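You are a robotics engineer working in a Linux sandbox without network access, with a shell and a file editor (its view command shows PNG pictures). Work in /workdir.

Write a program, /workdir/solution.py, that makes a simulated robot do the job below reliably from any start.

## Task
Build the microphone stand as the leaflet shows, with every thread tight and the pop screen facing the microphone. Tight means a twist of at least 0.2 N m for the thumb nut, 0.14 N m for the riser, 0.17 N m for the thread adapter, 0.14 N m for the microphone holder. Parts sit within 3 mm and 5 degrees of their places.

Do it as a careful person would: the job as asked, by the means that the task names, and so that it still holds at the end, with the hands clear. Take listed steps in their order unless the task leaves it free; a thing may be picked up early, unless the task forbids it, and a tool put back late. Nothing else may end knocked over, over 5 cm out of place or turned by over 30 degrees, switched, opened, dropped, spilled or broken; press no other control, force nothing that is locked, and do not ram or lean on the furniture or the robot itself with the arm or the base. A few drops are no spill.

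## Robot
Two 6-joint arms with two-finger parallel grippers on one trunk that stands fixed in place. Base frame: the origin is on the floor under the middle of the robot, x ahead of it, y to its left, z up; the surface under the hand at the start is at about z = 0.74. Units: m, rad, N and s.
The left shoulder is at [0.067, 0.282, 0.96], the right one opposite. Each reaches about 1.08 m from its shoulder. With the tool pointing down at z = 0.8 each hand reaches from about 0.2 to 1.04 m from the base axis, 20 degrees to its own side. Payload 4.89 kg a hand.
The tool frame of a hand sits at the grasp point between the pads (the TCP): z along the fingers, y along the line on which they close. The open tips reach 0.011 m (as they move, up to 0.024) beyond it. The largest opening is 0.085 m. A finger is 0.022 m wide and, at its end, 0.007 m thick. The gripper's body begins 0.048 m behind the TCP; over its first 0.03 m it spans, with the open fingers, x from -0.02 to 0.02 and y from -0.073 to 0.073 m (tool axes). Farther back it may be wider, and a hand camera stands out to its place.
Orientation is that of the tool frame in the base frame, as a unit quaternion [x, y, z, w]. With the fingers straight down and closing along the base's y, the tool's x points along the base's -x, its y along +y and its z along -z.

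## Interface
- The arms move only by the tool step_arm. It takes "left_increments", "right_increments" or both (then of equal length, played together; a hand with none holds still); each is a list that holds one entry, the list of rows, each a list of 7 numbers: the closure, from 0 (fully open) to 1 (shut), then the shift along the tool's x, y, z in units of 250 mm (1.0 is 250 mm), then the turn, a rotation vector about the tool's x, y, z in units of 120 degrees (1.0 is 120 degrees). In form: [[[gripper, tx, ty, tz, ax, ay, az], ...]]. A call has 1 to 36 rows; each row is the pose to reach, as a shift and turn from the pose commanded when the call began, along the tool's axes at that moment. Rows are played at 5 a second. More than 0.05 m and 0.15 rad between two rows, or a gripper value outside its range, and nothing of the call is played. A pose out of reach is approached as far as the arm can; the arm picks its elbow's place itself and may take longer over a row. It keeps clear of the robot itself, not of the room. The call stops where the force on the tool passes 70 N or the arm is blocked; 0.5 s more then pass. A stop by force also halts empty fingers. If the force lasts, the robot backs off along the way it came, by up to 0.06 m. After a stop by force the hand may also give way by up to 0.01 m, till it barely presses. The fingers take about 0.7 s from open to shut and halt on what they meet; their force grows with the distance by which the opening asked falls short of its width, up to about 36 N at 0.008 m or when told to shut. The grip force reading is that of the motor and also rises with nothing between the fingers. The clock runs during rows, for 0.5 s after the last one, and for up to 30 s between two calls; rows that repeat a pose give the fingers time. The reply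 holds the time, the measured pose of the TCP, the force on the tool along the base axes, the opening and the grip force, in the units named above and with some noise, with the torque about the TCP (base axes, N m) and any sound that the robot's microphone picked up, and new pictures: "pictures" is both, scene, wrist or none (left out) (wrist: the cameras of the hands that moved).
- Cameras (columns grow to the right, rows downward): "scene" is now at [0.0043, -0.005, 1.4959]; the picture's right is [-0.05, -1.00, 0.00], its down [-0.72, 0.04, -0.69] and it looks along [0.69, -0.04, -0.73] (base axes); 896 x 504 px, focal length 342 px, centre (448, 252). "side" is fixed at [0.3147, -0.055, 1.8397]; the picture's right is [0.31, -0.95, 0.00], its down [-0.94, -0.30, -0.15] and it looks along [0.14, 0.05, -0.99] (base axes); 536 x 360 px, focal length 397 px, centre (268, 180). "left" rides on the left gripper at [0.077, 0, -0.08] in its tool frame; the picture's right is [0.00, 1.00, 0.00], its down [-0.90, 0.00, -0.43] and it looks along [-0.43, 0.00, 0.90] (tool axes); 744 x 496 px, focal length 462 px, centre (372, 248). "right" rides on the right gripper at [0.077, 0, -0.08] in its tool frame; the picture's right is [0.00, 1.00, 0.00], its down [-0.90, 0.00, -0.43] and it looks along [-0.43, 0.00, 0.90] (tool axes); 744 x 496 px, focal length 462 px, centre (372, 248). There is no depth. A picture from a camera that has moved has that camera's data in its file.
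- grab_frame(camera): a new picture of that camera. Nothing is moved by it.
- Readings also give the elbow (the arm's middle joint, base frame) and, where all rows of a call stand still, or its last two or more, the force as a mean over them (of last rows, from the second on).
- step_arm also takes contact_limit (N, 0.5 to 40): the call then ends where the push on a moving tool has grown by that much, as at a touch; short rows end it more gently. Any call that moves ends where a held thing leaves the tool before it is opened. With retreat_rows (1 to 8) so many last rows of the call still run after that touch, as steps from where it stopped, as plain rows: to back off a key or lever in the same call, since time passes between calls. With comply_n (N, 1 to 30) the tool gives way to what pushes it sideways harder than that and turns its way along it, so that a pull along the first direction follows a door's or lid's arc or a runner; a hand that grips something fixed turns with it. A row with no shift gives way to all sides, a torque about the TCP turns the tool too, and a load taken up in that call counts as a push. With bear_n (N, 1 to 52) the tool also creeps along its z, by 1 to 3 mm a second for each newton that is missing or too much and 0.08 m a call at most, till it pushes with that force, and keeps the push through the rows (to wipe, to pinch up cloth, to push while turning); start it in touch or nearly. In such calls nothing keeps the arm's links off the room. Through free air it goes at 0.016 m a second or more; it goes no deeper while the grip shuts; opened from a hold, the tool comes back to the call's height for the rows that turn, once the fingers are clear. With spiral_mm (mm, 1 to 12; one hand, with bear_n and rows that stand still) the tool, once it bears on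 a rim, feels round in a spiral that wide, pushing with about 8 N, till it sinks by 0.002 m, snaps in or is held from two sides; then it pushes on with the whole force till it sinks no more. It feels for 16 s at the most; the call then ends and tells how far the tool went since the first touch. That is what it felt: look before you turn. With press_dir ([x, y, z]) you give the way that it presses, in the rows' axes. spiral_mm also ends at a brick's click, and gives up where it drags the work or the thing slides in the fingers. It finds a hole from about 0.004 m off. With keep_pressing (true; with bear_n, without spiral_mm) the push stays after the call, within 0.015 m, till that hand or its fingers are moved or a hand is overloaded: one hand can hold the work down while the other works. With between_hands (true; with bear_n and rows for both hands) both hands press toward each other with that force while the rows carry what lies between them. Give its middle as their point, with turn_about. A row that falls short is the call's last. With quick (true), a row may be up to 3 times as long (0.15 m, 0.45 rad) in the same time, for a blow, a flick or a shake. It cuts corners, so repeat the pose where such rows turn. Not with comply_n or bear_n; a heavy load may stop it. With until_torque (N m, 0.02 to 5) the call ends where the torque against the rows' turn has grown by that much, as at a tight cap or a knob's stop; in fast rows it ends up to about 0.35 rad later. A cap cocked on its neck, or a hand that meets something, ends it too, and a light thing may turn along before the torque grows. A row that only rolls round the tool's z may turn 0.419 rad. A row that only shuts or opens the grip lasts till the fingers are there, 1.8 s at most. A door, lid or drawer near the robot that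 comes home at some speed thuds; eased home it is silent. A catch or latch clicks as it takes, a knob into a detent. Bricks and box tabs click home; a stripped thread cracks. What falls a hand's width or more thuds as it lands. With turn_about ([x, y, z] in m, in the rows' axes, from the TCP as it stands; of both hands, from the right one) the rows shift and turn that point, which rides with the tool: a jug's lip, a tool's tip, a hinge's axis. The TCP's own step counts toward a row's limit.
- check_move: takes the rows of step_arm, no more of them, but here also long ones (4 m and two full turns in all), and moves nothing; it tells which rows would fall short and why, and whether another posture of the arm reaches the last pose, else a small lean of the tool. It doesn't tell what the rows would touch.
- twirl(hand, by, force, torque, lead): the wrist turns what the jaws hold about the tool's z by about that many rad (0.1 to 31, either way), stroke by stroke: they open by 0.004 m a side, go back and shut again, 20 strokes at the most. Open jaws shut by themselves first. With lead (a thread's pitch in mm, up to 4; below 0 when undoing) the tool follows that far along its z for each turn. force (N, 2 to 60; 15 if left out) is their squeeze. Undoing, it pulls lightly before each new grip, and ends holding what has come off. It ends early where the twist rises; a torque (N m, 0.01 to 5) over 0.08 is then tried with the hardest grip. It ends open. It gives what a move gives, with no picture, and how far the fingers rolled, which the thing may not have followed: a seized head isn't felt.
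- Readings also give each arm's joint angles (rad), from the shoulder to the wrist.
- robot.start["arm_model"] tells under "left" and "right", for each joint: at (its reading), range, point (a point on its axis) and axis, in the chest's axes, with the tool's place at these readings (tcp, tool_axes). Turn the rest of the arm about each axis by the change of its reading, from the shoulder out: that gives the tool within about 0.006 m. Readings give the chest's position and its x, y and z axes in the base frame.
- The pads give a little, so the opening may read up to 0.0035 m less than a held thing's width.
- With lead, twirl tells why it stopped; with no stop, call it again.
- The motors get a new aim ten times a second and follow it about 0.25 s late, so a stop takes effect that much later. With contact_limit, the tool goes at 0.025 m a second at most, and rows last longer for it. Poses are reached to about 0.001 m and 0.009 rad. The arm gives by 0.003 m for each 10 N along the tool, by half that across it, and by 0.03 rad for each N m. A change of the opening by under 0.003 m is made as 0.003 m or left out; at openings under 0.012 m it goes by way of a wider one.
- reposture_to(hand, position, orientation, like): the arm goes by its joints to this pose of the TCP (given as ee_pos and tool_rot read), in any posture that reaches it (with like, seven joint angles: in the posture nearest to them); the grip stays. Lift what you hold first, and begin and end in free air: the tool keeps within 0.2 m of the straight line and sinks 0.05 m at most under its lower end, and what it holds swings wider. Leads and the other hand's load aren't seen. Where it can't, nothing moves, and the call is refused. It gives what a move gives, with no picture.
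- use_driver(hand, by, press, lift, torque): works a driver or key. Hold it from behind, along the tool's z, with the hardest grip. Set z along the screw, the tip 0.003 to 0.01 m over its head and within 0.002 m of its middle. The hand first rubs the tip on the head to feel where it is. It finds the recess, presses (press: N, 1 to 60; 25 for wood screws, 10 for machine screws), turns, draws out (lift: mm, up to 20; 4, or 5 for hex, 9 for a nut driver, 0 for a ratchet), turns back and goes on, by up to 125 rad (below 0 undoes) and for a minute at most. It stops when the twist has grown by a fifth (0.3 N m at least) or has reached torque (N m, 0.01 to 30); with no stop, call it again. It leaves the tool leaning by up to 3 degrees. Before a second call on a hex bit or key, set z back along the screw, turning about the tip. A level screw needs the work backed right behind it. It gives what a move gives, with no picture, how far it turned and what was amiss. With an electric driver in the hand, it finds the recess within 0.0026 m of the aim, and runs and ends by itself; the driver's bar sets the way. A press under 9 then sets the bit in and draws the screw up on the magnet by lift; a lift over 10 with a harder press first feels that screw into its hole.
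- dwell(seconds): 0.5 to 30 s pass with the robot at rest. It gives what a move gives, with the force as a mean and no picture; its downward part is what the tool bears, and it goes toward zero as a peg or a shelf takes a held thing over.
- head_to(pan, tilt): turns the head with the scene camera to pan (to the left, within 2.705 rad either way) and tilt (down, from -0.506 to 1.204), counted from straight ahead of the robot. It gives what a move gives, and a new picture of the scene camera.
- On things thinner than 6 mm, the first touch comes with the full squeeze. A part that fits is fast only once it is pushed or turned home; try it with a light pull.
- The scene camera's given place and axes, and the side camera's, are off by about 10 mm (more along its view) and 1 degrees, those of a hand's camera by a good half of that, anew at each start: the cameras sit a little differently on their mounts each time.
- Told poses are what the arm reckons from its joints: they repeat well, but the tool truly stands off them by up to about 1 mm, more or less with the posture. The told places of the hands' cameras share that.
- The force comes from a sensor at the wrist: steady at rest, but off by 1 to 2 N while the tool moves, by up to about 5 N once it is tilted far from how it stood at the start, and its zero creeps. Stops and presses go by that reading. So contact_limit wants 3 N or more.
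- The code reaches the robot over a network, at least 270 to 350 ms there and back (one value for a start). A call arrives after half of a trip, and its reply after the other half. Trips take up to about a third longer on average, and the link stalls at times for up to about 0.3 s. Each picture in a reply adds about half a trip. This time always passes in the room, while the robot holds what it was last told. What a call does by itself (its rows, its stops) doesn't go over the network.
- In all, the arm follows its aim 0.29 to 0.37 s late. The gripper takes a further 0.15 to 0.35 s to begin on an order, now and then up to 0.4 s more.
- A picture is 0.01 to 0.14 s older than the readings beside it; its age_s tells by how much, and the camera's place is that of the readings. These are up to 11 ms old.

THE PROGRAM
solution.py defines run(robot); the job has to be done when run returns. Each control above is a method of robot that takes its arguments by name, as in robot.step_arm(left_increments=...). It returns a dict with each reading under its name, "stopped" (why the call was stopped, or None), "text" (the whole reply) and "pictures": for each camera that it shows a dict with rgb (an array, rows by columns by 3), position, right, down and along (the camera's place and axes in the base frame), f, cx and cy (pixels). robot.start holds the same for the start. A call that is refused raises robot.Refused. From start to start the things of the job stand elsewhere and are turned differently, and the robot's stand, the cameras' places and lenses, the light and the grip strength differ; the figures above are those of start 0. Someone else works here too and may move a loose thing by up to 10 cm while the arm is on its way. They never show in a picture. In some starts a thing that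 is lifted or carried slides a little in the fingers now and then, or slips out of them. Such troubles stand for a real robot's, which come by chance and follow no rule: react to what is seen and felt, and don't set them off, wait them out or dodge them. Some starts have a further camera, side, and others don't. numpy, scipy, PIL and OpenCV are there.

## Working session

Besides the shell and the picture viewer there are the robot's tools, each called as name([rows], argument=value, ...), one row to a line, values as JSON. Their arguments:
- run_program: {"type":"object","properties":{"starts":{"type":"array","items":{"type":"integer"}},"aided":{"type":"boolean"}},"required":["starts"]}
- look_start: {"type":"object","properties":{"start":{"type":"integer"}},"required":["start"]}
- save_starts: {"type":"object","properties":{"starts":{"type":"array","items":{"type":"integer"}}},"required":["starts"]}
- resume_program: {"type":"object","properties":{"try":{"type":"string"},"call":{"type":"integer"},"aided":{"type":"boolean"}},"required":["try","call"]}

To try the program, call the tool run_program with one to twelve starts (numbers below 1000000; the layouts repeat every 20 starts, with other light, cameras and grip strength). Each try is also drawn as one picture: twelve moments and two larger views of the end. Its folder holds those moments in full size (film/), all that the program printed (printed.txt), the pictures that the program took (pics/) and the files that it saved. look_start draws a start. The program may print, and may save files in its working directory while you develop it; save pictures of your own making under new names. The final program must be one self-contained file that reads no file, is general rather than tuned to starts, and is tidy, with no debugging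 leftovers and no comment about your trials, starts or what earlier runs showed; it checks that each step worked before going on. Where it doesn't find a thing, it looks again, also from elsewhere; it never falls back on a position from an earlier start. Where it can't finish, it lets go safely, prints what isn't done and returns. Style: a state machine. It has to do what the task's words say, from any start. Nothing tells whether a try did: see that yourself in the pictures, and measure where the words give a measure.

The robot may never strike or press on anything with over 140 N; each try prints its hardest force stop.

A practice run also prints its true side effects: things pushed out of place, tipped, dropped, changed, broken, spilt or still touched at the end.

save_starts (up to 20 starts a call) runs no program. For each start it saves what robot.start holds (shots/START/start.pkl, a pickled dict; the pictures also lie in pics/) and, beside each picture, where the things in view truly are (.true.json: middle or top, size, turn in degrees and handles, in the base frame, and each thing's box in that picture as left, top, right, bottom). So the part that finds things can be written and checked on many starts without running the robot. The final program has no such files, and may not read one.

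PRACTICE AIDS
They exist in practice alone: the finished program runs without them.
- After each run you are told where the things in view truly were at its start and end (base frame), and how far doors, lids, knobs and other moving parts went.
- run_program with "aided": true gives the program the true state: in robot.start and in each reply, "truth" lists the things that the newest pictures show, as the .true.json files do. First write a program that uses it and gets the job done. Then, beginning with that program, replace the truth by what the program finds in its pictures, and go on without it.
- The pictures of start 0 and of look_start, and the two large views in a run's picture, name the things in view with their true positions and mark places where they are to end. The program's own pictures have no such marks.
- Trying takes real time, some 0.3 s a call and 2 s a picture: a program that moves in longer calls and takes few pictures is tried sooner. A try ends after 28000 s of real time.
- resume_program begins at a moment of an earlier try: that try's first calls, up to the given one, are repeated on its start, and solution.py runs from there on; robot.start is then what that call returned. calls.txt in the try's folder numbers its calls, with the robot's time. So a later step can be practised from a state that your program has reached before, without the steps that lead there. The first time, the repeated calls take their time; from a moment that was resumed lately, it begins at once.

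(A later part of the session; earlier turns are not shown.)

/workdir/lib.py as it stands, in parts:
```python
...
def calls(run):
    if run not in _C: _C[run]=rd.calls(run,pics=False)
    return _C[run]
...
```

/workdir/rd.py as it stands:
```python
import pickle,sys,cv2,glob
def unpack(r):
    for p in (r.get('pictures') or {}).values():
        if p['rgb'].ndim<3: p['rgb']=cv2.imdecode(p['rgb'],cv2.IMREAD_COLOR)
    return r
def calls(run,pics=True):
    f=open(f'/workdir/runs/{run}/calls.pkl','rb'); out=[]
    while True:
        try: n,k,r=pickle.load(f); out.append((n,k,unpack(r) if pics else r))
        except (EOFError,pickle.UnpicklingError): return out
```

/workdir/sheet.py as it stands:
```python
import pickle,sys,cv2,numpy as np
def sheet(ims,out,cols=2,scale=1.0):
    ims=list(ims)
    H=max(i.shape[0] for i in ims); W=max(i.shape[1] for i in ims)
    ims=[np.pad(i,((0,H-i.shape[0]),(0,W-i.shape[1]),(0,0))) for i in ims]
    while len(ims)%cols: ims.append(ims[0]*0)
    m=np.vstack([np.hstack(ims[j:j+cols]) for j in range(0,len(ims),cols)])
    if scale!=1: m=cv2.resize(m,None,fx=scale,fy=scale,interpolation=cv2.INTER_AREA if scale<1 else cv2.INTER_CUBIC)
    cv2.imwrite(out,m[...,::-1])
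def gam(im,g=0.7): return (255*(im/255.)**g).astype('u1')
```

```bash
cd /workdir && cat src/f_plans.py
```

```text
# ------------------------------------------------------------------------------------------------
# The scene, and the planning of grips and ways in it
# ------------------------------------------------------------------------------------------------

MOST_LEAN = 62 * DEG
SEATED = 2.5 * MM


@dataclass
class Scene:
    """What is known to be on the bench."""

    bench: Bench
    base: Thing
    fixtures: dict
    loose: list = field(default_factory=list)
    done: int = 0  # how many of the steps are done
    failed: list = field(default_factory=list)  # poses of the hand at which a grip has failed
    column: Pose = field(default_factory=Pose)  # how the plate, with all that it carries, sits off the base's middle

    def seated(self, step):
        frame = self.base.pose if step.seat[:2].any() else self.base.pose @ self.column
        return Thing(step.kind, frame @ Pose(step.seat * MM))

    def in_block(self, quarters):
        """The pose of the pop screen in the block on its tray."""
        return self.fixtures["collar tray"].pose @ Pose(BLOCK * MM, turn(UP * quarters * np.pi / 2))

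    @property
    def stand(self):
        return [self.base] + [self.seated(step) for step in STEPS[:self.done]]

    @property
    def things(self):
        return self.stand + list(self.fixtures.values()) + self.loose

    @property
    def needed(self):
        return Counter(step.kind for step in STEPS[self.done:])

    @property
    def missing(self):
        return self.needed - Counter(thing.kind for thing in self.loose)

    def floor(self, points):
        """The height of the bench, a tray or the base under each point."""
        height = BASE_HEIGHT * (norm(points[..., :2] - self.base.pose.p[:2]) < 76 * MM)
        for tray in (self.fixtures[kind] for kind in TRAYS):
            local = np.abs(tray.pose.to_local(points)[..., :2])
            height = np.maximum(height, TRAY_HEIGHT * (local < tray.shape.solids[0].loops[0].max(0)).all(-1))
        return self.bench.height + height

    def sight_base(self, views, others=(), search=False):
        """Fits the base to the views, near its last place or after a search; returns whether they show it."""
        start = Pose([*self.base.pose.p[:2], self.bench.height], self.base.pose.R)
        base = find_base(views, start.p, (0.15, 0.15), STEPS[:self.done]) if search else Thing("base", start)
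        if base is None:
            return False
        for shift, yaw in [(0.01, 0.1)] * (2 * search) + [(0.002, 0.01)]:
            hiding = [Thing(step.kind, base.pose @ Pose(step.seat * MM)) for step in STEPS[:self.done]] + list(others)
            fit_pose(views, base, hiding, (10, 6, 4, 3, 2, 2), (shift, shift, 0.0007, *LEVEL, yaw))
        base.match = agreement(views, base, hiding)[0]
        if base.match < 0.45:
            return False
        self.base = base
        for plate in (thing for thing in hiding if thing.kind == "plate" and thing not in others):
            fit_pose(views, plate, hiding, (4, 3, 2, 2), (0.0004, 0.0004, 1e-4, *LEVEL, 0.01))
            self.column = Pose(base.pose.to_local(plate.pose.p) * [1, 1, 0])
        return True

    def sight_block(self, view, load):
        """Corrects the place of the pop screen's tray by a close view of its block."""
        tray = self.fixtures["collar tray"]
        block = fit_pose([view], Thing("block", tray.pose), [load], slack=(0.001, 0.001, 1e-4, *LEVEL, 0.003))
        tray.pose = block.pose

    def sight_loose(self, view, thing):
        """Fits a loose part to a close view; returns whether that shows it."""
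        others = self.things
        height, tilt = (1e-4, LEVEL[0]) if thing.standing else (0.001, 0.06)
        fit_pose([view], thing, others, (10, 7, 5, 3, 2, 2), (0.003, 0.003, height, tilt, tilt, 0.05))
        return agreement([view], thing, others)[0] > 0.45 * thing.match and tone_share(view, thing, others) > 0.3

    def sight_seated(self, views, step):
        """How far above its seat the views show a step's part, or None where they don't show it."""
        fits, others, seat = [], self.things, self.seated(step).pose
        for rise in np.arange(0, step.entry + 3, 3) * MM:
            thing = Thing(step.kind, seat.shifted(UP * rise))
            if step.kind == "pop screen":
                thing = fit_socketed(views, thing.pose, others)
            else:
                fit_pose(views, thing, others, (5, 3, 2, 2), (0.0003, 0.0003, 0.002, 0.003, 0.003, 0.01))
            match, offset = agreement(views, thing, others)[0], thing.pose.p - seat.p
            if match > 0.3 and tone_share(views[-1], thing, others) > 0.4 and norm(offset[:2]) < 4 * MM:
                fits.append((match + 0.12 * (abs(offset[2]) < SEATED), offset[2]))
        return max(fits)[1] if fits else None

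    def take_in(self, views, centre):
        """Brings the scene up to date with views of the region around the centre."""
        if agreement(views, self.base, self.things)[1] > 250 and not self.sight_base(views, self.loose):
            self.sight_base(views, search=True)
        for kind in TRAYS:
            tray = self.fixtures[kind]
            if norm(tray.pose.p - centre) < 0.12:
                self.fixtures[kind] = find_tray(views, kind, tray.pose.p, (0.12, 0.12)) or tray
        unseen, found, things = [], [], self.things
        for thing in self.loose:
            match, expected = agreement(views, thing, things)
            if expected < 25 or np.abs(thing.middle - centre)[:2].max() > SURVEY_RANGE - 0.02:
                unseen.append(thing)
            elif match > 0.75 * thing.match:
                found.append(thing)
        self.loose = found + unseen
        if self.missing["pop screen"]:
            fits = [fit_socketed(views, self.in_block(quarters), self.things) for quarters in (0, 1)]
            pop = max(fits, key=lambda thing: thing.match)
            if pop.match < 0.45:
                pop = find_pop_screen(views, self.bench, self.things, centre)
            if pop:
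                found.append(pop)
                self.loose.append(pop)
        found += find_parts(views, [kind for kind in self.needed if kind != "pop screen"], self.bench, self.things, centre)
        ranked = sorted(found + unseen, key=lambda thing: 0.1 * (thing in unseen) - thing.match)
        self.loose = [thing for kind, count in self.needed.items()
                      for thing in [each for each in ranked if each.kind == kind][:count]]


def fit_socketed(views, pose, others):
    """The pop screen in a socket at about this pose, leaning as far as the socket's play allows."""
    fits = []
    for lean in (np.zeros(3), EX, -EX, EY, -EY):
        thing = Thing("pop screen", pose @ Pose(R=turn(lean * 1.6 * DEG)))
        fit_pose(views, thing, others, (8, 5, 3, 2, 2), (0.001, 0.001, 0.001, 0.01, 0.01, 0.05))
        match, expected = agreement(views, thing, others)
        thing.match = match * (expected > 60)
        fits.append(thing)
    return max(fits, key=lambda thing: thing.match)


def sight_load(view, load):
    """The part in the hand, in the tool frame, as the view shows it: it may have slid or tipped between the pads."""
    def fitted(offset, slide, tip):
        thing = Thing(load.kind, view.tool @ load.pose.shifted(offset))
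        fit_pose([view], thing, (), (8, 5, 3, 3, 2, 2), (0.002, 0.001, slide, 0.2 * tip, tip, 0.03), view.tool.R)
        return Thing(load.kind, view.tool.inverse() @ thing.pose, agreement([view], thing)[0])

    offset, slide = np.zeros(3), 0.3 * MM
    best = fitted(offset, slide, 0.05)
    if best.match < 0.5 or norm(best.middle - load.middle) > 1.5 * MM:
        for x, z in product((0, -3, 3), (0, 2.5, 5, 8)):
            fit = fitted(np.array([x, 0, z]) * MM, 2 * MM, 0.1)
            if fit.match > best.match + 0.04:
                best, offset, slide = fit, fit.middle - load.middle, 2 * MM
    if angle_between(best.pose.z, load.pose.z) * load.shape.reach < 1.5 * MM:
        best = fitted(offset, slide, LEVEL[0])
    return best if best.match > 0.3 else load


class Space:
    """The room that the scene, the wall beside the bench and the other arm leave to an arm."""

    PLENTY = 12 * MM
    MARGINS = np.array([1.5] * 4 + [2.5] * 4 + [4, 4, 6, 6]) * MM  # for each of the hand's boxes
    LINK_MARGIN = 12 * MM

    def __init__(self, scene, arm, without=()):
        self.scene, self.linkage = scene, arm.linkage
        points = np.concatenate([thing.skin for thing in scene.things if thing not in without])
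        flush = [scene.floor(points + way * 4 * MM) > points[:, 2] - MM for way in (EX, -EX, EY, -EY)]
        self.things = points[~np.all(flush, 0)]
        self.points = np.concatenate([self.things, arm.keep_out])
        high = self.points[self.points[:, 2] > scene.bench.height + 0.04]
        self.high = high[np.unique(np.round(high / (10 * MM)), axis=0, return_index=True)[1]]
        self.movable = [thing for thing in scene.loose if thing not in without and thing.kind != "pop screen"]
        self.wall = scene.bench.high[1] + 12 * MM

    @cached_property
    def plan_view(self):
        return KDTree(self.things[:, :2])

    def clearance(self, points):
        """How far each of the points is from the nearest thing, as seen from above."""
        return self.plan_view.query(points[:, :2])[0]

    def room(self, tool, gap, load=None):
        """By how much the arm clears everything beyond its margins, at most PLENTY; negative where it doesn't."""
        links = self.linkage.links(tool)
        if links is None:
            return -np.inf
        boxes, margins = gripper_boxes(gap), self.MARGINS
        if load is not None:
            boxes, margins = np.concatenate([boxes, [[load.skin.min(0), load.skin.max(0)]]]), np.r_[margins, 0]
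        corners = tool.to_world(box_corners(boxes))
        above = (corners[..., 2] - self.scene.floor(corners)).min(1)
        ends = np.array([[min(a[2], b[2]) - radius, max(a[1], b[1]) + radius] for a, b, radius in links])
        if ((above < margins - MM).any() or ends[:, 0].min() < self.scene.bench.height + 0.035
                or max(corners[..., 1].max(), ends[:, 1].max()) > self.wall):
            return -np.inf
        local = tool.to_local(self.points)
        near = ((local > boxes.min((0, 1)) - 2 * self.PLENTY) & (local < boxes.max((0, 1)) + 2 * self.PLENTY)).all(1)
        hand = (box_distances(boxes, local[near]) - margins).min()
        high = self.high[self.high[:, 2] > ends[:, 0].min() - self.LINK_MARGIN - self.PLENTY]
        arm = min(segment_distance(a, b, high) - radius for a, b, radius in links) - self.LINK_MARGIN
        return min(hand, arm, self.PLENTY)

    def least_room(self, poses, gap, load=None, too_little=-MM):
        least = self.PLENTY
        for pose in poses:
            least = min(least, self.room(pose, gap, load))
            if least < too_little:
                break
        return least

    def raised(self, tool, height):
        """The pose straight above this one, as near to that height as the arm reaches."""
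        for z in np.arange(height, tool.p[2], -0.01):
            if self.linkage.links(Pose([*tool.p[:2], z], tool.R)):
                return Pose([*tool.p[:2], z], tool.R)
        return tool

    def shaft(self, tool, gap):
        """The room for going straight up from a pose that the wrist must be able to roll to."""
        if abs(self.linkage.roll(tool)) > ROLL_LIMIT:
            return -np.inf
        poses = chain((tool.shifted(UP * rise) for rise in (0, 0.008, 0.02, 0.045)),
                      (self.raised(tool, tool.p[2] + rise) for rise in (0.075, 0.11, 0.16)))
        return self.least_room(poses, gap)

    def way(self, waypoints):
        """Poses at short steps along the straight ways between the waypoints."""
        for start, goal in zip(waypoints, waypoints[1:]):
            shift, rotation = self.linkage.distance(start, goal)
            yield from self.linkage.between(start, goal, np.linspace(0, 1, 3 + int(shift / 0.02 + rotation / 0.15)))

    def route(self, start, goal, gap, load=None):
        """Waypoints up, across and down, as low as is safe even if a loose part nearby has been moved."""
        line = np.linspace(start.p, goal.p, 12)[:, :2]
        tops = [thing.skin[:, 2].max() for thing in self.movable if norm(line - thing.middle[:2]).min() < 0.2]
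        body = np.concatenate([box_corners(gripper_boxes(gap)).reshape(-1, 3)] + ([load.skin] if load else []))
        hang = max(-(body @ pose.R[2]).min() for pose in (start, goal))
        lowest = max(tops + [self.scene.bench.height + 0.04]) + 0.015 + hang
        heights = np.arange(lowest, max(lowest, 1.2) + 0.05, 0.025)
        detours = [np.zeros(3)] + [way * length for length in (0.1, 0.2) for way in (-EX, EX, EY, -EY)]
        best, best_room = None, -MM
        for height, detour in sorted(product(heights, detours), key=lambda each: each[0] + norm(each[1])):
            waypoints = [self.raised(pose, height) for pose in (start, goal)]
            if detour.any():
                half = self.linkage.between(*waypoints, [0.5])[0]
                position = np.r_[half.p[:2], max(height, half.p[2])] + detour
                waypoints.insert(1, self.linkage.tool(position, half.z, self.linkage.roll(half)))
            room = self.least_room(self.way(waypoints), gap, load, best_room + MM)
            if room > best_room + MM:
                best, best_room = waypoints + [goal], room
            if best_room > self.PLENTY - 2 * MM:
                break
        if best is None:
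            raise Trouble("there is no clear way for the arm")
        return best


@dataclass
class Grip:
    """A way to take a part, and where to set it down if it isn't mounted from this grip."""

    thing: Thing
    part: Part
    hold: Pose  # the part in the tool frame
    opening: float
    cost: float = 0.0
    place: Pose = None

    @property
    def tool(self):
        return self.thing.pose @ self.hold.inverse()

    @property
    def standoff(self):
        """How far back along the fingers their tips are well clear of the part."""
        return tip_reach(self.opening) - self.hold.to_world(self.thing.shape.skin)[:, 2].min() + 0.02


def crowding(room):
    """The cost of working with this little room."""
    return np.inf if room < -0.7 * MM else 1.5 * (1 - min(room, 5 * MM) / (5 * MM)) ** 2


def hold_of(part, azimuth, lean, height, depth):
    """A part in the tool frame, the finger tips reaching depth beyond the point of its axis at this height."""
    axes = turn(UP * azimuth) @ TOOL_DOWN @ turn(EY * lean)
    return Pose(UP * height * MM + axes[:, 2] * (depth * MM - tip_reach(part.width * MM)), axes).inverse()


def holds_from_above(kind):
    """Holds along a part's axis, or leaning a little, each with its cost."""
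    part = PARTS[kind]
    azimuths = (0, np.pi) if kind == "pop screen" else np.arange(0, 360, 10) * DEG
    return [(hold_of(part, azimuth, lean, tip + 6.5 * abs(lean), 0), 0.4 * rank + 5 * abs(lean))
            for rank, tip in enumerate(part.tips) for azimuth in azimuths for lean in np.arange(-14, 15, 7) * DEG]


def leaning_holds(thing, part):
    """Holds across a part's axis at all leans, with the fingers closing about level; long contact costs least."""
    low, high = part.band
    line = np.outer(np.arange(low, high, 0.5) * MM, UP)
    level_in_part = heading(np.cross(thing.pose.R[2], UP)) - np.pi / 2
    azimuths = np.arange(0, 360, 20) if thing.pose.tilt < 20 * DEG else np.add.outer((0, 180), (0, -12, 12)).ravel()
    found = []
    for lean, height, depth in product(np.r_[-170:181:10], np.linspace(low - 3, high + 3, 6), (12, 9, 6.5, 4)):
        x, _, z = (hold_of(part, 0, lean * DEG, height, depth).to_world(line) / MM).T
        back = tip_reach(part.width * MM) / MM - z
        contact = 0.5 * ((np.abs(x) < 10) & (back > 0.8) & (back < 36) & (back > np.abs(x) - 7.5)).sum()
        if contact >= min(4.5, 0.8 * (high - low)):
            cost = 1.2 - 0.08 * min(contact, 15)
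            found += [(hold_of(part, level_in_part + azimuth * DEG, lean * DEG, height, depth), cost)
                      for azimuth in azimuths]
    return found


def lean_of(pose):
    return angle_between(pose.z, -UP)


def pick_room(space, grip):
    tool, width = grip.tool, grip.part.width * MM
    if box_distances(gripper_boxes(grip.opening), grip.hold.to_world(grip.thing.shape.skin)).min() < MM:
        return -np.inf
    room = space.shaft(tool, width)
    if room > -MM:
        approach = [tool.shifted(-tool.z * back) for back in np.linspace(0, grip.standoff, 5)]
        room = min(room, space.least_room(approach, grip.opening), space.shaft(approach[-1], grip.opening))
    return room


def cheapest_grip(space, thing, part, holds, finish):
    """The best of these holds, each with its cost, that is clear at the part and for which finish finds a way."""
    plays = ((9, 0), (6, 0.5)) if thing.standing else ((14, 0), (9, 0.4))
    grips = []
    for hold, cost in holds:
        tool = thing.pose @ hold.inverse()
        if lean_of(tool) < MOST_LEAN:
            cost += 0.5 * lean_of(tool) ** 2 + 0.03 * abs(space.linkage.roll(tool)) + 2 * abs(tool.R[2, 1])
            cost += sum(np.trace(np.abs(tool.R.T @ failed.R)) > 2.7 and norm(tool.p - failed.p) < 0.02
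                        for failed in space.scene.failed)
            grips += [Grip(thing, part, hold, (part.width + play) * MM, cost + extra) for play, extra in plays]
    best, least, dead_ends = None, np.inf, Counter()
    for grip in sorted(grips, key=lambda each: each.cost):
        if grip.cost > least - 0.15:
            break
        lean = round(np.arctan2(grip.hold.z[0], grip.hold.z[2]), 2)
        grip.cost += crowding(pick_room(space, grip)) if dead_ends[lean] < 3 else np.inf
        if grip.cost < least:
            extra, grip.place = finish(grip)
            dead_ends[lean] += extra == np.inf
            grip.cost += extra
            if grip.cost < least:
                best, least = grip, grip.cost
    return best


def plan_mount(space, step, hold, roll=0.0):
    """The cost and the pose at which a part so held is best put on its seat."""
    part, seat = PARTS[step.kind], space.scene.seated(step).pose
    gap, outward = (part.width + 9) * MM, unit(seat.p - space.scene.base.pose.p) * [1, 1, 0]
    goals = [seat @ Pose(R=turn(UP * 2 * np.pi * k / part.symmetry)) for k in range(part.symmetry)]
    tools = [goal @ hold.inverse() for goal in goals]
    if part.torque and space.least_room(tools, gap) < -0.7 * MM:
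        return np.inf, None
    rolls = np.array([space.linkage.roll(tool) for tool in tools])
    costs = 0.05 * np.abs(rolls - roll) + [0.3 * (norm(outward) - tool.R[:, 0] @ outward) for tool in tools]
    costs[(rolls > ROLL_LIMIT - FIRST_TURN) & bool(part.torque)] = np.inf
    best = np.inf, None
    for k in np.argsort(costs):
        if costs[k] < best[0]:
            best = min(best, (costs[k] + 0.3 * crowding(space.shaft(tools[k], gap)), goals[k]), key=lambda each: each[0])
    return best


def free_spots(space, thing):
    """Level places, well away from everything, where a part may be set down; the nearest come first."""
    scene = space.scene
    spots = grid(thing.middle, 0.45, 0.45, 0.02).reshape(-1, 3)
    spots = spots[scene.bench.holds(spots, 0.06) & (norm((spots - scene.base.pose.p)[:, :2]) > 0.15)]
    spots[:, 2] = scene.floor(spots)
    clearance = space.clearance(spots) - min(thing.shape.reach, 0.045)
    found = []
    for k in np.argsort(norm(spots - thing.middle) - 2 * np.minimum(clearance, 0.06)):
        if len(found) < 10 and clearance[k] > 0.025 and all(norm(spots[k] - spot) > 0.05 for spot in found):
            if space.shaft(Pose(spots[k] + UP * 0.03, TOOL_DOWN), 0.04) > 5 * MM:
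                found.append(spots[k])
    return found


def resting_ways(grip):
    """The ways, best first, in which a part so held can meet a level floor, and what each costs."""
    kind, part, closing = grip.thing.kind, grip.part, grip.hold.R[1]
    quarters = [(0, 0)] + [(2, 0)] * part.reversible + [(1, 4), (-1, 4)] * (kind != "plate")
    boxes = [box_corners(gripper_boxes((part.width + play) * MM)) for play in (0, 14)]
    for quarter, cost in quarters:
        rotation = turn(closing * quarter * np.pi / 2)
        waist = rotation[:, 2] * np.mean(part.band) * MM
        resting = Pose([*-waist[:2], -(SHAPES[kind].skin @ rotation[2]).min()], rotation)
        tool = resting @ grip.hold.inverse()
        if lean_of(tool) < MOST_LEAN and (tool.to_world(boxes)[..., 2].min((0, 2)) > Space.MARGINS - MM).all():
            yield resting, cost + 0.5 * lean_of(tool) ** 2


def room_to_stand_up(space, spot, axis):
    """Whether the hand, its camera uppermost, can come at a part lying along this axis from over its top end."""
    across = unit(np.cross(UP, axis))
    for lean, back in product((45 * DEG, 58 * DEG), (0.015, 0.09)):
        pointing = -UP * np.cos(lean) - axis * np.sin(lean)
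        tool = Pose(spot + UP * 0.02 - pointing * back, np.c_[np.cross(across, pointing), across, pointing])
        if abs(space.linkage.roll(tool)) > 2.2 or space.shaft(tool, 0.04) < 8 * MM:
            return False
    return True


def plan_place(space, grip, spots):
    """The cost and the pose at which a part so held is best set down: upright, or else on its side."""
    scene, skin, gap = space.scene, grip.thing.shape.skin, (grip.part.width + 14) * MM
    for resting, cost in resting_ways(grip):
        upright = abs(resting.z[2]) > 0.5
        in_block = upright and grip.thing.kind == "pop screen"
        for spot in [None] if in_block else spots:
            if in_block:
                goals = [scene.in_block(quarters) for quarters in range(4)]
            else:
                goals = [Pose(spot, turn(UP * yaw)) @ resting for yaw in np.arange(0, 360, 15) * DEG]
                goals = [goal for goal in goals if scene.bench.holds(goal.to_world(skin), 0.03).all()
                         and space.clearance(goal.to_world(skin[::7])).min() > 8 * MM]
            for goal in sorted(goals, key=lambda goal: abs(space.linkage.roll(goal @ grip.hold.inverse()))):
                tool = goal @ grip.hold.inverse()
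                if (all(space.shaft(tool.shifted(-tool.z * back), gap) > 4 * MM for back in (0, grip.standoff))
                        and (upright or room_to_stand_up(space, spot, goal.z))):
                    return cost, goal
    return np.inf, None


def plan_direct(space, thing, step):
    """A grip from which the part can be mounted at once, or None."""
    part = PARTS[thing.kind]
    if not thing.standing and (part.torque or thing.pose.tilt > (50 if thing.kind == "pop screen" else 15) * DEG):
        return None
    return cheapest_grip(space, thing, part, holds_from_above(thing.kind),
                         lambda grip: (plan_mount(space, step, grip.hold)[0], None))


def plan_shift(space, thing):
    """A grip with which the part can be set down at a free place, or None."""
    def finish(grip):
        cost, place = plan_place(space, grip, spots)
        return cost - next(resting_ways(grip))[1], place

    spots = free_spots(space, thing)
    if thing.kind == "pop screen":
        part, holds = POP_BY_SLEEVE, leaning_holds(thing, POP_BY_SLEEVE)
    else:
        part = PARTS[thing.kind]
        holds = holds_from_above(thing.kind) + (leaning_holds(thing, part) if thing.shape.round else [])
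    holds = [(hold, cost + way[1]) for hold, cost in holds if lean_of(thing.pose @ hold.inverse()) < MOST_LEAN
             for way in islice(resting_ways(Grip(thing, part, hold, 0.0)), 1)]
    return cheapest_grip(space, thing, part, holds, finish)


def plan_step(scene, arms, step):
    """The arm and the grip with which to go on: on a part for this step, or else on what is in its way."""
    def best_of(things, planner):
        for rank in (0, 1):
            plans = []
            for thing in things:
                arm = sorted(arms, key=lambda arm: -arm.linkage.side * thing.middle[1])[rank]
                plans.append((arm, planner(Space(scene, arm, [thing]), thing)))
            if any(grip for _, grip in plans):
                return min((plan for plan in plans if plan[1]), key=lambda plan: plan[1].cost)
        return None

    parts = [thing for thing in scene.loose if thing.kind == step.kind]
    parts = [thing for thing in parts if norm((thing.pose.p - scene.seated(step).pose.p)[:2]) < 5 * MM] or parts
    plan = best_of(parts, lambda space, thing: plan_direct(space, thing, step)) or best_of(parts, plan_shift)
    if plan is None:
        targets = np.array([thing.middle for thing in parts] + [scene.base.pose.p])
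        others = [thing for thing in scene.loose if thing not in parts and thing.kind != "pop screen"]
        distances = [norm((targets - thing.middle)[:, :2]).min() - thing.shape.reach for thing in others]
        for k in np.argsort(distances):
            if plan is None and distances[k] < 0.1:
                plan = best_of([others[k]], plan_shift)
    return plan
```

```bash
cd /workdir && for s in 0 17; do echo "=== $s"; grep -E 'OFFSET|seek|RELEASE|LEAN|!!|lean|feel True|load|block|END' runs/012_start$s/log.txt | cut -c1-190; done
```

```text
=== 0
   plan pop:0@0.698,-0.250/80 cost 0.4 lean 0 roll -1.5 open 20 tip 210.0 
   load [ 0.2 -0.3 -0. ] tilt [0.  0.  0.4] m 0.7  at [ -0.4  -0.3 235.1] TRUE [-0.4 -0.2  0.5]
   OFFSET [-0. -0.  0.]
   RELEASE variant 0
   lean [0.  1.8 0.2]
   LEAN [-0.1  2.3  0. ] 0.72
   plan pop:2@0.557,-0.095/72 cost 0.3 lean 2 roll 0.5 open 20 tip 210.0 
   load [ 0.4  0.1 -0. ] tilt [-0.   0.  -0.3] m 0.82  at [ -0.4   0.1 234.5] TRUE [0.4 0.4 0.3]
   OFFSET [-0.1  1.   0. ]
   feel True [-0.  -0.1 15. ] [ 0.2 -0.5  0.7] gap 6
   seek 2.0 [ -0.1  -0.5 -15.8] [-0.2 -0.9 -0.3] 
   RELEASE variant 1
   feel True [-0.  -0.4  1.8] [ 0.2 -0.8  0.6] gap 6
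   lean [ 1.1  0.  -0. ]
   LEAN [-0.6  1.7 -2. ] 0.42
   plan pop:2@0.557,-0.095/42 cost 0.3 lean 2 roll 0.5 open 20 tip 210.0 
   load [ 0.  -0.4  0. ] tilt [0.  0.  0.7] m 0.7  at [  0.4  -0.4 234. ] TRUE [0.3 0.3 0.6]
   OFFSET [1.5 0.4 0. ]
   RELEASE variant 2
   feel True [-0.2 -0.5  3. ] [0.2 0.3 0.8] gap 6
   lean [-0.   0.   1.1]
   LEAN [-0.  -0.   1.2] 0.75
   plan pop:0@0.553,-0.094/75 cost 0.3 lean 0 roll 0.5 open 20 tip 210.0 
   load [ 0.1 -0.4 -0. ] tilt [0.  0.  0.6] m 0.72  at [ -0.2  -0.4 234.4] TRUE [ 0.3 -0.1 -0.4]
   OFFSET [2.  0.2 0. ]
   RELEASE variant 0
   lean [ 1.6 -0.3 -3.1]
   lean [ 1.8  0.1 -1.5]
   LEAN [ 2.4  0.1 -0.3] 0.73
   plan pop:2@0.553,-0.098/73 cost 0.4 lean 2 roll 0.5 open 20 tip 210.0 
   load [ 0.2  0.2 -0. ] tilt [-0.  -0.  -0.4] m 0.78  at [  0.2   0.2 233.8] TRUE [1.  0.2 0.1]
   OFFSET [ 0. -0.  0.]
   RELEASE variant 1
   feel True [ 0.2 -0.2  1.9] [0.3 0.2 0.9] gap 6
   lean [ 1.3 -0.2  0. ]
   LEAN [1.9 0.2 2.1] 0.5
   plan pop:2@0.552,-0.096/50 cost 0.4 lean 2 roll 0.5 open 20 tip 210.0 
   plan pop:2@0.548,-0.095/50 cost 0.4 lean 2 roll 0.5 open 20 tip 210.0 
   load [-0.3  0.2 -0. ] tilt [-0.   0.  -0.5] m 0.81  at [  0.2   0.2 234.8] TRUE [ 0.7 -0.2 -0.4]
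   OFFSET [ 0.9 -0.5  0. ]
   feel True [ 0.5  0.2 14.6] [0.1 0.2 0.4] gap 6
   seek 2.0 [  0.    0.  -15.9] [0.1 0.1 2.7] 
   RELEASE variant 2
   feel True [-0.6 -0.2  1.7] [ 0.3 -0.4  0.4] gap 6
   lean [ 0.   1.6 -0.2]
   LEAN [-0.   1.5  0. ] 0.75
   plan pop:1@0.556,-0.095/75 cost 0.3 lean 1 roll 0.5 open 20 tip 210.0 
   load [-0.3  0.2 -0. ] tilt [-0.   0.  -0.4] m 0.77  at [  0.4   0.2 233.8] TRUE [ 0.6 -0.3  0.5]
   OFFSET [-1.2 -0.9  0. ]
   feel True [-0.2  0.1 15.2] [ 0.1  0.2 -0.3] gap 6
   seek 2.0 [ 0.6 -0.5 -9.1] [ 0.1  0.1 -0.4] 
   RELEASE variant 0
   lean [ 1.3 -0.2  0. ]
   LEAN [1.7 0.2 1.2] 0.57
   plan pop:2@0.552,-0.096/57 cost 0.4 lean 2 roll 0.5 open 20 tip 210.0 
   load [-1.6  0.2  0. ] tilt [-0.  -1.2 -0.3] m 0.77  at [ -1.8   0.2 234.5] TRUE [ 0.8 -0.2  0.2]
   OFFSET [-0.2 -2.   0. ]
   feel True [-0.1 -0.3 15. ] [-0.2  0.3  1.2] gap 6
   seek 2.0 [-0.2  0.2 -0.1] [ 0.2 -0.1  3. ] 
   feel True [-0.4 -0.1 14.9] [0.5 0.  0.5] gap 6
   seek 3.0 [ 0.   0.3 -5.3] [ 0.7  0.6 -0.6] 
   RELEASE variant 1
   feel True [-0.2  0.3  1.8] [0.2 0.5 0.4] gap 6
   lean [-0. -2. -0.]
   LEAN [ 0.1 -2.   0. ] 0.76
   plan pop:2@0.549,-0.093/76 cost 0.3 lean 2 roll 0.5 open 20 tip 210.0 
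   load [ 0.3  0.2 -0. ] tilt [-0.  -0.  -0.6] m 0.8  at [ -0.8   0.2 234.7] TRUE [ 1.3 -0.1 -1.3]
   OFFSET [-0. -0.  0.]
   RELEASE variant 2
   lean [-0.1 -0.1 -0.4]
END t486 1
=== 17
   plan pop:0@0.602,-0.242/80 cost 0.3 lean 0 roll 1.5 open 20 tip 210.0 
   load [0.2 0.2 0. ] tilt [-0.  -0.  -0.5] m 0.82  at [ -0.1   0.2 234.6] TRUE [0.6 0.  0.6]
   OFFSET [ 0. -0.  0.]
   RELEASE variant 0
   lean [ 1.5 -0.4  0.2]
   LEAN [ 1.3  0.1 -0. ] 0.65
   plan pop:1@0.452,-0.081/65 cost 0.3 lean 1 roll 0.1 open 20 tip 210.0 
   plan pop:1@0.449,-0.081/65 cost 0.3 lean 1 roll 0.1 open 20 tip 210.0 
   load [-0.3  0.2 -0.1] tilt [-0.   0.  -0.5] m 0.71  at [ -0.2   0.2 234.7] TRUE [-1.8 -0.2  0.3]
   OFFSET [0.5 0.8 0. ]
   feel True [ 0.2 -0.2 15.4] [ 0.1 -0.1  1.2] gap 6
   seek 2.0 [ 0.   0.  -0.1] [-0.5 -0.2  3.3] 
   feel True [-0.2 -0.2 15.3] [-0.3  0.2  0.7] gap 6
   seek 3.0 [-0.1  0.4  0. ] [ 0.6 -0.1 -0.1] 
   feel True [-0.2  0.3 15.3] [ 0.3 -0.2 -0.1] gap 6
   seek 3.5 [0.7 0.  0. ] [0.4 0.  0.1] 
   feel True [ 0.3  0.6 15.5] [ 0.2 -0.3  0.2] gap 6
!! #50 TROUBLE in mount: the pop screen didn't go onto its place
   load [-0.1 -0.  -0.1] tilt [-0.  0.  0.] m 0.72  at [ -0.2   0.2 234.6] TRUE [-1. -0.  0.]
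   OFFSET [-0.9 -0.4  0. ]
   feel True [ 0.1  0.2 15.3] [-0.5  0.1  0.7] gap 6
   seek 2.0 [-0.5 -0.3  0. ] [0.9 0.4 2.6] 
   feel True [-0.4  0.  15.3] [0.  0.1 0.6] gap 6
   seek 3.0 [ 0.4 -0.6  0. ] [ 0.6 -0.5  2.9] 
   feel True [-0.1 -0.5 15.3] [ 0.  -0.1  0.5] gap 6
   seek 3.5 [0.4 0.8 0.1] [ 0.9 -0.1  2.6] 
   feel True [-0.2  0.3 15.3] [ 0.  -0.3  0.6] gap 6
!! #61 TROUBLE in mount: the pop screen didn't go onto its place
   load [-0.1 -0.  -0.1] tilt [-0.  0.  0.] m 0.7  at [ -0.3   0.2 234.6] TRUE [-1.4  0.1 -0.6]
   OFFSET [-0.7  0.7  0. ]
   feel True [ 0.1 -0.5 15.5] [0.  0.  0.7] gap 6
   seek 2.0 [-0.8 -0.5  0. ] [-0.3 -0.2  3.1] 
   feel True [-0.8 -1.1 15.5] [ 0.2 -0.2  0.1] gap 6
   seek 3.0 [ 0.4  0.  -0.1] [ 0.1 -0.5 -0.3] 
   feel True [-0.4 -1.1 15.4] [ 0.2 -0.6  0.1] gap 6
   seek 3.5 [-0.1  0.3  0. ] [-0.1 -0.4 -0.4] 
   feel True [-0.4 -0.7 15.4] [-0.1 -0.4 -0.2] gap 6
!! #72 TROUBLE in mount: the pop screen didn't go onto its place
   load [-2.   0.8  0. ] tilt [-0.3 -0.8  0.5] m 0.77  at [ -2.3   1.  234.6] TRUE [-1.  0.  6.]
   block [ 0.4 -0.   0. ]
   feel True [-0.2  0.6  2.3] [-0.6 -0.6  0.4] gap 6
   feel True [-0.4  0.6 24.3] [-0.6 -0.5  1. ] gap 6
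   seek 2.0 [-0.3 -0.7  0.1] [0.1 0.  0. ] 
   feel True [-0.6 -0.1 24.4] [0.1 0.  0.1] gap 6
   seek 3.0 [ 0.5  0.7 -0.4] [ 0.1 -0.3  0.1] 
   feel True [ 0.   0.6 24. ] [ 0.  -0.1  0.2] gap 6
   seek 3.5 [-0.2 -0.3 -0.1] [0.  0.2 0.4] 
   feel True [-0.2  0.4 23.9] [0.1 0.1 0.8] gap 6
!! #83 TROUBLE in set_down: the pop screen didn't go into its block
   load [0.6 0.3 0. ] tilt [-0.   0.  -0.3] m 0.75  at [ -1.8   1.3 234.6] TRUE [-1.4 -0.   6.5]
   block [-0.3 -0.1 -0. ]
   feel True [-0.5 -0.1  7.2] [-0.3  0.3  0.8] gap 6
   RELEASE variant 1
   feel True [0. 0. 3.] [-0.3  0.5  0.7] gap 6
   plan pop:2@0.601,-0.239/78 cost 0.3 lean 2 roll -0.0 open 20 tip 210.0 
   load [1.1 0.2 0. ] tilt [-0.  -0.  -0.5] m 0.77  at [ -0.6   0.2 234.6] TRUE [ 0.  -0.1 -0.1]
   OFFSET [0.2 1.  0. ]
   RELEASE variant 1
   feel True [-0.3 -0.6  3.1] [-0.1  0.   0.4] gap 6
   lean [-0.2 -2.  -0.1]
   LEAN [ 0.2 -2.   0. ] 0.87
   plan pop:2@0.448,-0.078/87 cost 0.3 lean 2 roll 0.2 open 20 tip 210.0 
   load [ 1.2 -0.3  0. ] tilt [ 0.  -0.   0.3] m 0.74  at [ -1.8  -0.3 234.5] TRUE [ 0.5 -0.4 -0.8]
   OFFSET [-1.1  1.   0. ]
   RELEASE variant 2
   feel True [0.1 0.2 2.7] [0.4 0.3 0.7] gap 6
   lean [-0.8  1.6  0.1]
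   LEAN [-0.4  1.8  1.7] 0.62
   plan pop:2@0.456,-0.075/62 cost 0.3 lean 2 roll 0.1 open 20 tip 210.0 
   load [ 0.2 -0.3 -0. ] tilt [0.  0.  0.4] m 0.77  at [  0.3  -0.3 234.8] TRUE [-0.5 -0.4  0.5]
   OFFSET [-1.8  0.9  0. ]
   feel True [ 0.   0.5 15.9] [-0.1  0.1  1.2] gap 6
   seek 2.0 [ 0.1 -0.2  0. ] [-0.3 -0.2  2.9] 
   feel True [ 0.2  0.4 15.9] [ 0.  -0.1  0.3] gap 6
   seek 3.0 [ 0.3 -0.2 -5.7] [ 0.3 -0.1 -0.1] 
   RELEASE variant 0
   lean [ 0.1 -2.  -1.4]
   LEAN [ 0.6 -2.2 -0. ] 0.8
   plan pop:2@0.449,-0.080/80 cost 0.3 lean 2 roll 0.1 open 20 tip 210.0 
   load [ 0.5  0.2 -0. ] tilt [-0.   0.  -0.5] m 0.8  at [  0.2   0.2 234.6] TRUE [ 0.8  0.3 -0.7]
   OFFSET [-0. -0.  0.]
   RELEASE variant 1
   feel True [ 0.4 -0.3  2.3] [-0.3 -0.1  0.6] gap 6
   lean [-0.7  1.8  0.1]
   LEAN [-0.4  1.8  0.9] 0.73
   plan pop:2@0.456,-0.075/73 cost 0.3 lean 2 roll 0.1 open 20 tip 210.0 
   load [ 0.3 -0.3 -0. ] tilt [0.  0.  0.4] m 0.77  at [  0.3  -0.3 234.3] TRUE [0.2 0.  1. ]
   OFFSET [-0.1 -1.   0. ]
   feel True [-0.   0.2 16.1] [-0.2 -0.1  0.6] gap 6
   seek 2.0 [-0.2 -0.5 -3.5] [-0.2 -0.1 -0.5] 
   RELEASE variant 2
   feel True [-0.1 -0.   3.4] [-0.1 -0.3  0.4] gap 6
   lean [ 1.6 -0.  -2.5]
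   LEAN [ 1.6  0.1 -2.2] 0.61
   plan pop:2@0.454,-0.081/61 cost 0.4 lean 2 roll 0.2 open 20 tip 210.0 
   load [ 0.5  0.2 -0. ] tilt [-0.   0.  -0.5] m 0.77  at [  0.2   0.2 234.5] TRUE [ 0.   0.5 -0.2]
   OFFSET [1.5 0.1 0. ]
   feel True [ 0.7  0.1 15.5] [ 0.1 -0.7  0.1] gap 6
   seek 2.0 [-0.4 -0.2 -1. ] [-1.  -1.1  0.3] 
   RELEASE variant 0
   lean [ 1.3 -0.1 -0.2]
   LEAN [ 1.1 -0.1 -0.3] 0.76
   plan pop:1@0.454,-0.080/76 cost 0.3 lean 1 roll 0.1 open 20 tip 210.0 
   load [ 0.4 -0.3  0. ] tilt [0.  0.  0.5] m 0.54  at [ -0.4  -0.3 234.5] TRUE [-1.9 -0.5 -0.2]
   OFFSET [-0.1  2.   0. ]
   feel True [ 0.   0.1 16.1] [ 0.2 -0.1  0.3] gap 6
   seek 2.0 [ 0.3 -0.1 -0.2] [ 0.1 -0.3  0.3] 
   feel True [ 0.4 -0.  15.9] [-0.1 -0.4  0.2] gap 6
   seek 3.0 [-0.3  0.1 -3.4] [ 1.3 -0.6 -0.8] 
   RELEASE variant 1
   feel True [0.5 0.3 3. ] [ 0.5 -0.6  0.5] gap 6
   lean [ 0.1  1.5 -1.3]
   LEAN [0.4 2.  0. ] 0.82
   plan pop:2@0.457,-0.077/82 cost 0.3 lean 2 roll 0.1 open 20 tip 210.0 
   load [ 0.4 -0.4 -0. ] tilt [0.  0.  0.5] m 0.77  at [ -0.5  -0.4 234.6] TRUE [ 0.7 -0.6 -0.1]
   OFFSET [-0. -0.  0.]
   RELEASE variant 2
   feel True [-0.6 -0.2  2.9] [ 0.  -0.4  0.5] gap 6
   lean [-0.1 -1.4  0.3]
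END t691 1
```

```bash
cd /workdir && cat dev_rec.py lib.py && ls runs/012_start0 | head -20 && sed -n 1,60p runs/012_start0/log.txt | cut -c1-200
```

```text
import pickle as _pk, time as _time, traceback as _tb
def _pack(r):
    r=dict(r)
    if r.get('pictures'): r['pictures']={h:{**p,'rgb':cv2.imencode('.png',p['rgb'],[cv2.IMWRITE_PNG_COMPRESSION,1])[1]} for h,p in r['pictures'].items()}
    return r
class Rec:
    """records every call and reply"""
    def __init__(s,robot):
        s._r=robot; s.start=robot.start; s.Refused=robot.Refused; s.n=0; s.f=open('calls.pkl','wb'); _pk.dump(('start',{},_pack(robot.start)),s.f); s.tf=open('times.txt','w'); s.t=robot.start['t']; s.w=_time.time()
    def __getattr__(s,name):
        if name.startswith('__'): raise AttributeError(name)
        def f(**k):
            t0=_time.time()
            try: r=getattr(s._r,name)(**k)
            except s.Refused as e: _pk.dump((name,k,{'refused':str(e)}),s.f); s.f.flush(); raise
            t1=_time.time(); s.n+=1; s.last=r; _pk.dump((name,k,_pack(r)),s.f); s.f.flush()
            print(s.n,name,'sim %.1f'%(r['t']-s.t),'real %.1f'%(t1-t0),'think %.1f'%(t0-s.w),'pics',len(r.get('pictures') or {}),_time.strftime('%H:%M:%S'),file=s.tf,flush=True); s.t=r['t']; s.w=t1
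            return r
        return f
import glob,pickle,sys,json,time
from sheet import sheet,gam
exec(compile(''.join(open(f).read() for f in sorted(glob.glob('/workdir/src/*.py'))),'build.py','exec'))
open('/workdir/build.py','w').write(''.join(open(f).read() for f in sorted(glob.glob('/workdir/src/*.py'))))
np.set_printoptions(precision=2,suppress=True,linewidth=170)
def overlay(view,things,around=None,half=80,zoom=4,others=None,col=(0,255,0)):
    c=view.project(things[0].middle if around is None else around)
    M=np.array([[zoom,0,(half-c[0])*zoom],[0,zoom,(half-c[1])*zoom]],float)
    im=cv2.warpAffine(gam(view.rgb),M,(int(2*half*zoom),int(2*half*zoom)),flags=cv2.INTER_CUBIC)
    for t in things:
        l=outline(view,t,things if others is None else others)
        for p in (l.pixels-c+half)*zoom: cv2.circle(im,(int(round(p[0])),int(round(p[1]))),1,col,-1)
    return np.ascontiguousarray(im[::-1,::-1])
import rd
_C={}
def calls(run):
    if run not in _C: _C[run]=rd.calls(run,pics=False)
    return _C[run]
def mkT(d): return Thing(d['kind'],Pose(*d['pose']),d['match'],d['standing'])
def moments(run,what=None):
    for e in pickle.load(open(f'/workdir/runs/{run}/moments.pkl','rb')):
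        if what is None or e['what']==what: yield e
def scene_of(e):
    s=e['scene']; return Scene(Bench(*s['bench']),mkT(s['base']),{k:mkT(t) for k,t in s['fixtures'].items()},[mkT(t) for t in s['loose']],s['done'])
def views_of(run,e):
    out=[]
    for v in e['views']:
        c=Camera(); c.offset=Pose(*v['offset']); c.zoom=v['zoom']; c.wood=v['wood']; c.calibrated=True
        out.append(View(rd.unpack(calls(run)[v['n']][2])['pictures'][v['hand']],c,v['gap']))
    return out
calls.pkl
calls.txt
film
film.png
log.txt
pics
printed.txt
solution.py
times.txt
#0 t0 SET_UP l  
   calibrate (array([562.6, -35.4, 740.3]), -9.5, 0.88) [ 8.  -1.8  6.2]
   calibrate (array([563. , -35.1, 740.7]), -9.5, 0.92) [ 2.3 -3.3 -1.4]
#14 t68 SEARCH r 0:pop screen 
   base True  [-0.   0.  -0.6] 0.08 m 0.85
   survey 0.61,-0.28 3 new pop:0@0.698,-0.250/80 | gone  | missing {}
#17 t84 SEARCH r 0:pop screen 
   base True  [-0.1 -1.1  0.2] -0.05 m 0.88
   survey 0.61,0.23 3 new  | gone  | missing {}
#22 t108 PICK r 0:pop screen 
   plan pop:0@0.698,-0.250/80 cost 0.4 lean 0 roll -1.5 open 20 tip 210.0 
   loose True [-0.1 -0.3 -0.1] 0.01 m 0.85 of 0.8 tone 0.82
   grip -1.5 6.0 34.5 [-0.3 -0.5  0.7] [ 0.2 -0.3  0.6]
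   feel False [-0.3 -0.5  0.6] [ 0.2 -0.2 -0.7] gap 6
#28 t127 MOUNT r 0:pop screen 
   base True  [0.7 1.1 0.2] 0.03 m 0.87
   load [ 0.2 -0.3 -0. ] tilt [0.  0.  0.4] m 0.7  at [ -0.4  -0.3 235.1] TRUE [-0.4 -0.2  0.5]
   OFFSET [-0. -0.  0.]
   feel False [ 0.2 -0.1 -0. ] [-0.2  0.1 -0.7] gap 6
   feel False [ 0.5 -0.2  0.3] [0.  0.2 0.4] gap 6
   RELEASE variant 0
#32 t140 VERIFY r 0:pop screen 
   base True  [-0.2 -0.  -0. ] -0.01 m 0.86
   lean [0.  1.8 0.2]
   seated -0.06 m 0.7 tone 0.86 col [0. 0.]
   LEAN [-0.1  2.3  0. ] 0.72
#34 t149 PICK r 0:pop screen 
   plan pop:2@0.557,-0.095/72 cost 0.3 lean 2 roll 0.5 open 20 tip 210.0 
   loose True [ 0.2 -0.5 -0.2] 0.19 m 0.82 of 0.72 tone 0.81
   grip -1.5 6.0 34.4 [-0.4 -0.1  0.1] [-0.1  0.2  0.1]
   feel False [0.3 0.5 0.1] [ 0.2 -0.1 -1. ] gap 6
#40 t167 MOUNT r 0:pop screen 
   base True  [-0.4 -0.  -0. ] 0.0 m 0.89
   load [ 0.4  0.1 -0. ] tilt [-0.   0.  -0.3] m 0.82  at [ -0.4   0.1 234.5] TRUE [0.4 0.4 0.3]
   OFFSET [-0.1  1.   0. ]
   feel False [ 0.3 -0.   0.3] [ 0.4  0.3 -0.6] gap 6
   feel True [-0.  -0.1 15. ] [ 0.2 -0.5  0.7] gap 6
   seek 2.0 [ -0.1  -0.5 -15.8] [-0.2 -0.9 -0.3] 
   feel False [-0.3 -0.6  0.1] [ 0.  -0.7 -0.6] gap 6
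   RELEASE variant 1
   feel True [-0.  -0.4  1.8] [ 0.2 -0.8  0.6] gap 6
#47 t187 VERIFY r 0:pop screen 
   base True  [ 0.1 -0.1  0. ] 0.02 m 0.89
   lean [ 1.1  0.  -0. ]
   seated 0.28 m 0.62 tone 0.8 col [0. 0.]
   LEAN [-0.6  1.7 -2. ] 0.42
#49 t194 PICK r 0:pop screen 
   plan pop:2@0.557,-0.095/42 cost 0.3 lean 2 roll 0.5 open 20 tip 210.0 
   loose True [ 0.2  0.2 -0.1] 0.33 m 0.51 of 0.42 tone 0.56
   grip -1.5 6.0 34.3 [ 0.3  0.6 -0.5] [-0.8  0.1  0.1]
   feel False [ 0.2  0.2 -0.5] [ 0.  -0.2 -0.7] gap 6
#55 t210 MOUNT r 0:pop screen 
   base True  [-0.1 -0.  -0. ] -0.02 m 0.9
   load [ 0.  -0.4  0. ] tilt [0.  0.  0.7] m 0.7  at [  0.4  -0.4 234. ] TRUE [0.3 0.3 0.6]
   OFFSET [1.5 0.4 0. ]
   feel False [-0.5 -0.7  1. ] [ 0.   0.5 -0.3] gap 6
   feel False [-0.3 -0.7  0.5] [-0.1  0.1 -0.5] gap 6
   RELEASE variant 2
   feel True [-0.2 -0.5  3. ] [0.2 0.3 0.8] gap 6
#62 t226 VERIFY r 0:pop screen 
```

```bash
cd /workdir && cat rd.py; cat > an14.py <<'E'
from lib import *
run=sys.argv[1]; a,b=int(sys.argv[2]),int(sys.argv[3])
C=calls(run)
for n in range(a,b):
    name,k,r=C[n]
    ts=r.get('truth') or []
    if isinstance(ts,dict): ts=ts.get('things',[])
    p=[t for t in ts if t.get('name')=='pop screen']
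    h='right' if 'right_increments' in k else 'left'
    print(n,name,round(r['t'],1),len(k.get(h+'_increments',[[]])[0]),'pic' if r.get('pictures') else '',np.array(r[h+'_ee_pos'])*1e3,round(r[h+'_finger_gap']*1e3,1),[{k:v for k,v in t.items() if k not in('box','name','size')} for t in p])
E
python3 an14.py 012_start0 28 50
```

```text
import pickle,sys,cv2,glob
def unpack(r):
    for p in (r.get('pictures') or {}).values():
        if p['rgb'].ndim<3: p['rgb']=cv2.imdecode(p['rgb'],cv2.IMREAD_COLOR)
    return r
def calls(run,pics=True):
    f=open(f'/workdir/runs/{run}/calls.pkl','rb'); out=[]
    while True:
        try: n,k,r=pickle.load(f); out.append((n,k,unpack(r) if pics else r))
        except (EOFError,pickle.UnpicklingError): return out
28 step_arm 127.1 10  [ 698.4 -250.4 1014.3] 6.0 [{'centre': [0.698, -0.25, 0.895], 'yaw': -90.0, 'tilt': 0, 'foot_top_z': [0.779, 1.011]}]
29 step_arm 132.5 22 pic [ 553.8  -95.3 1024.9] 6.0 [{'centre': [0.553, -0.095, 0.906], 'yaw': -9.0, 'tilt': 0, 'foot_top_z': [0.79, 1.022]}]
30 step_arm 134.5 4  [ 554.9  -94.4 1018.9] 6.0 [{'centre': [0.553, -0.094, 0.899], 'yaw': -9.0, 'tilt': 0, 'foot_top_z': [0.783, 1.016]}]
31 step_arm 138.1 13  [555.2 -94.5 995.5] 6.0 [{'centre': [0.553, -0.094, 0.876], 'yaw': -9.0, 'tilt': 0, 'foot_top_z': [0.76, 0.992]}]
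32 step_arm 140.1 3  [555.2 -94.5 995.5] 16.0 [{'centre': [0.557, -0.095, 0.876], 'yaw': -10.0, 'tilt': 2, 'foot_top_z': [0.759, 0.993]}]
33 step_arm 142.4 7 pic [ 555.3  -94.4 1037.3] 16.0 [{'centre': [0.557, -0.095, 0.876], 'yaw': -10.0, 'tilt': 2, 'foot_top_z': [0.759, 0.993]}]
34 step_arm 148.9 19 pic [ 553.8  -94.2 1069.5] 16.0 [{'centre': [0.557, -0.095, 0.876], 'yaw': -10.0, 'tilt': 2, 'foot_top_z': [0.759, 0.993]}]
35 step_arm 153.9 18  [ 564.5  -95.6 1035.7] 16.0 [{'centre': [0.557, -0.095, 0.876], 'yaw': -10.0, 'tilt': 2, 'foot_top_z': [0.759, 0.993]}]
36 step_arm 155.6 3  [ 564.4  -95.6 1035.7] 20.8 [{'centre': [0.557, -0.095, 0.876], 'yaw': -10.0, 'tilt': 2, 'foot_top_z': [0.759, 0.993]}]
37 step_arm 157.0 2 pic [ 564.4  -95.6 1035.7] 20.8 [{'centre': [0.557, -0.095, 0.876], 'yaw': -10.0, 'tilt': 2, 'foot_top_z': [0.759, 0.993]}]
38 step_arm 161.7 18  [562.9 -95.7 993.8] 20.8 [{'centre': [0.557, -0.095, 0.876], 'yaw': -10.0, 'tilt': 2, 'foot_top_z': [0.759, 0.993]}]
39 step_arm 163.9 3  [562.8 -95.8 993.9] 6.0 [{'centre': [0.557, -0.095, 0.876], 'yaw': -10.0, 'tilt': 2, 'foot_top_z': [0.759, 0.993]}]
40 step_arm 166.9 10  [ 563.5  -95.2 1023.9] 6.0 [{'centre': [0.558, -0.094, 0.906], 'yaw': -10.0, 'tilt': 2, 'foot_top_z': [0.789, 1.023]}]
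41 step_arm 169.6 8 pic [ 553.4  -93.3 1024.5] 6.0 [{'centre': [0.553, -0.093, 0.906], 'yaw': -10.0, 'tilt': 0, 'foot_top_z': [0.79, 1.022]}]
42 step_arm 171.6 4  [ 553.3  -93.3 1019. ] 6.0 [{'centre': [0.553, -0.093, 0.901], 'yaw': -10.0, 'tilt': 0, 'foot_top_z': [0.785, 1.017]}]
43 step_arm 173.9 13  [ 553.   -93.4 1010. ] 6.0 [{'centre': [0.552, -0.093, 0.892], 'yaw': -10.0, 'tilt': 0, 'foot_top_z': [0.776, 1.008]}]
44 step_arm 181.8 35  [552.9 -93.9 994.2] 6.0 [{'centre': [0.552, -0.094, 0.876], 'yaw': -9.0, 'tilt': 0, 'foot_top_z': [0.76, 0.992]}]
45 step_arm 183.2 2  [552.7 -93.9 995.1] 6.0 [{'centre': [0.552, -0.094, 0.877], 'yaw': -9.0, 'tilt': 0, 'foot_top_z': [0.761, 0.993]}]
46 step_arm 185.4 6  [553.  -93.7 993.8] 6.0 [{'centre': [0.552, -0.094, 0.876], 'yaw': -9.0, 'tilt': 0, 'foot_top_z': [0.76, 0.992]}]
47 step_arm 187.3 3  [553.  -93.7 993.8] 16.0 [{'centre': [0.557, -0.097, 0.876], 'yaw': -10.0, 'tilt': 3, 'foot_top_z': [0.759, 0.993]}]
48 step_arm 189.7 7 pic [ 552.8  -93.5 1037.6] 16.0 [{'centre': [0.557, -0.097, 0.876], 'yaw': -10.0, 'tilt': 3, 'foot_top_z': [0.759, 0.993]}]
49 step_arm 194.2 7 pic [ 553.8  -93.6 1069.3] 16.0 [{'centre': [0.557, -0.097, 0.876], 'yaw': -10.0, 'tilt': 3, 'foot_top_z': [0.759, 0.993]}]
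```

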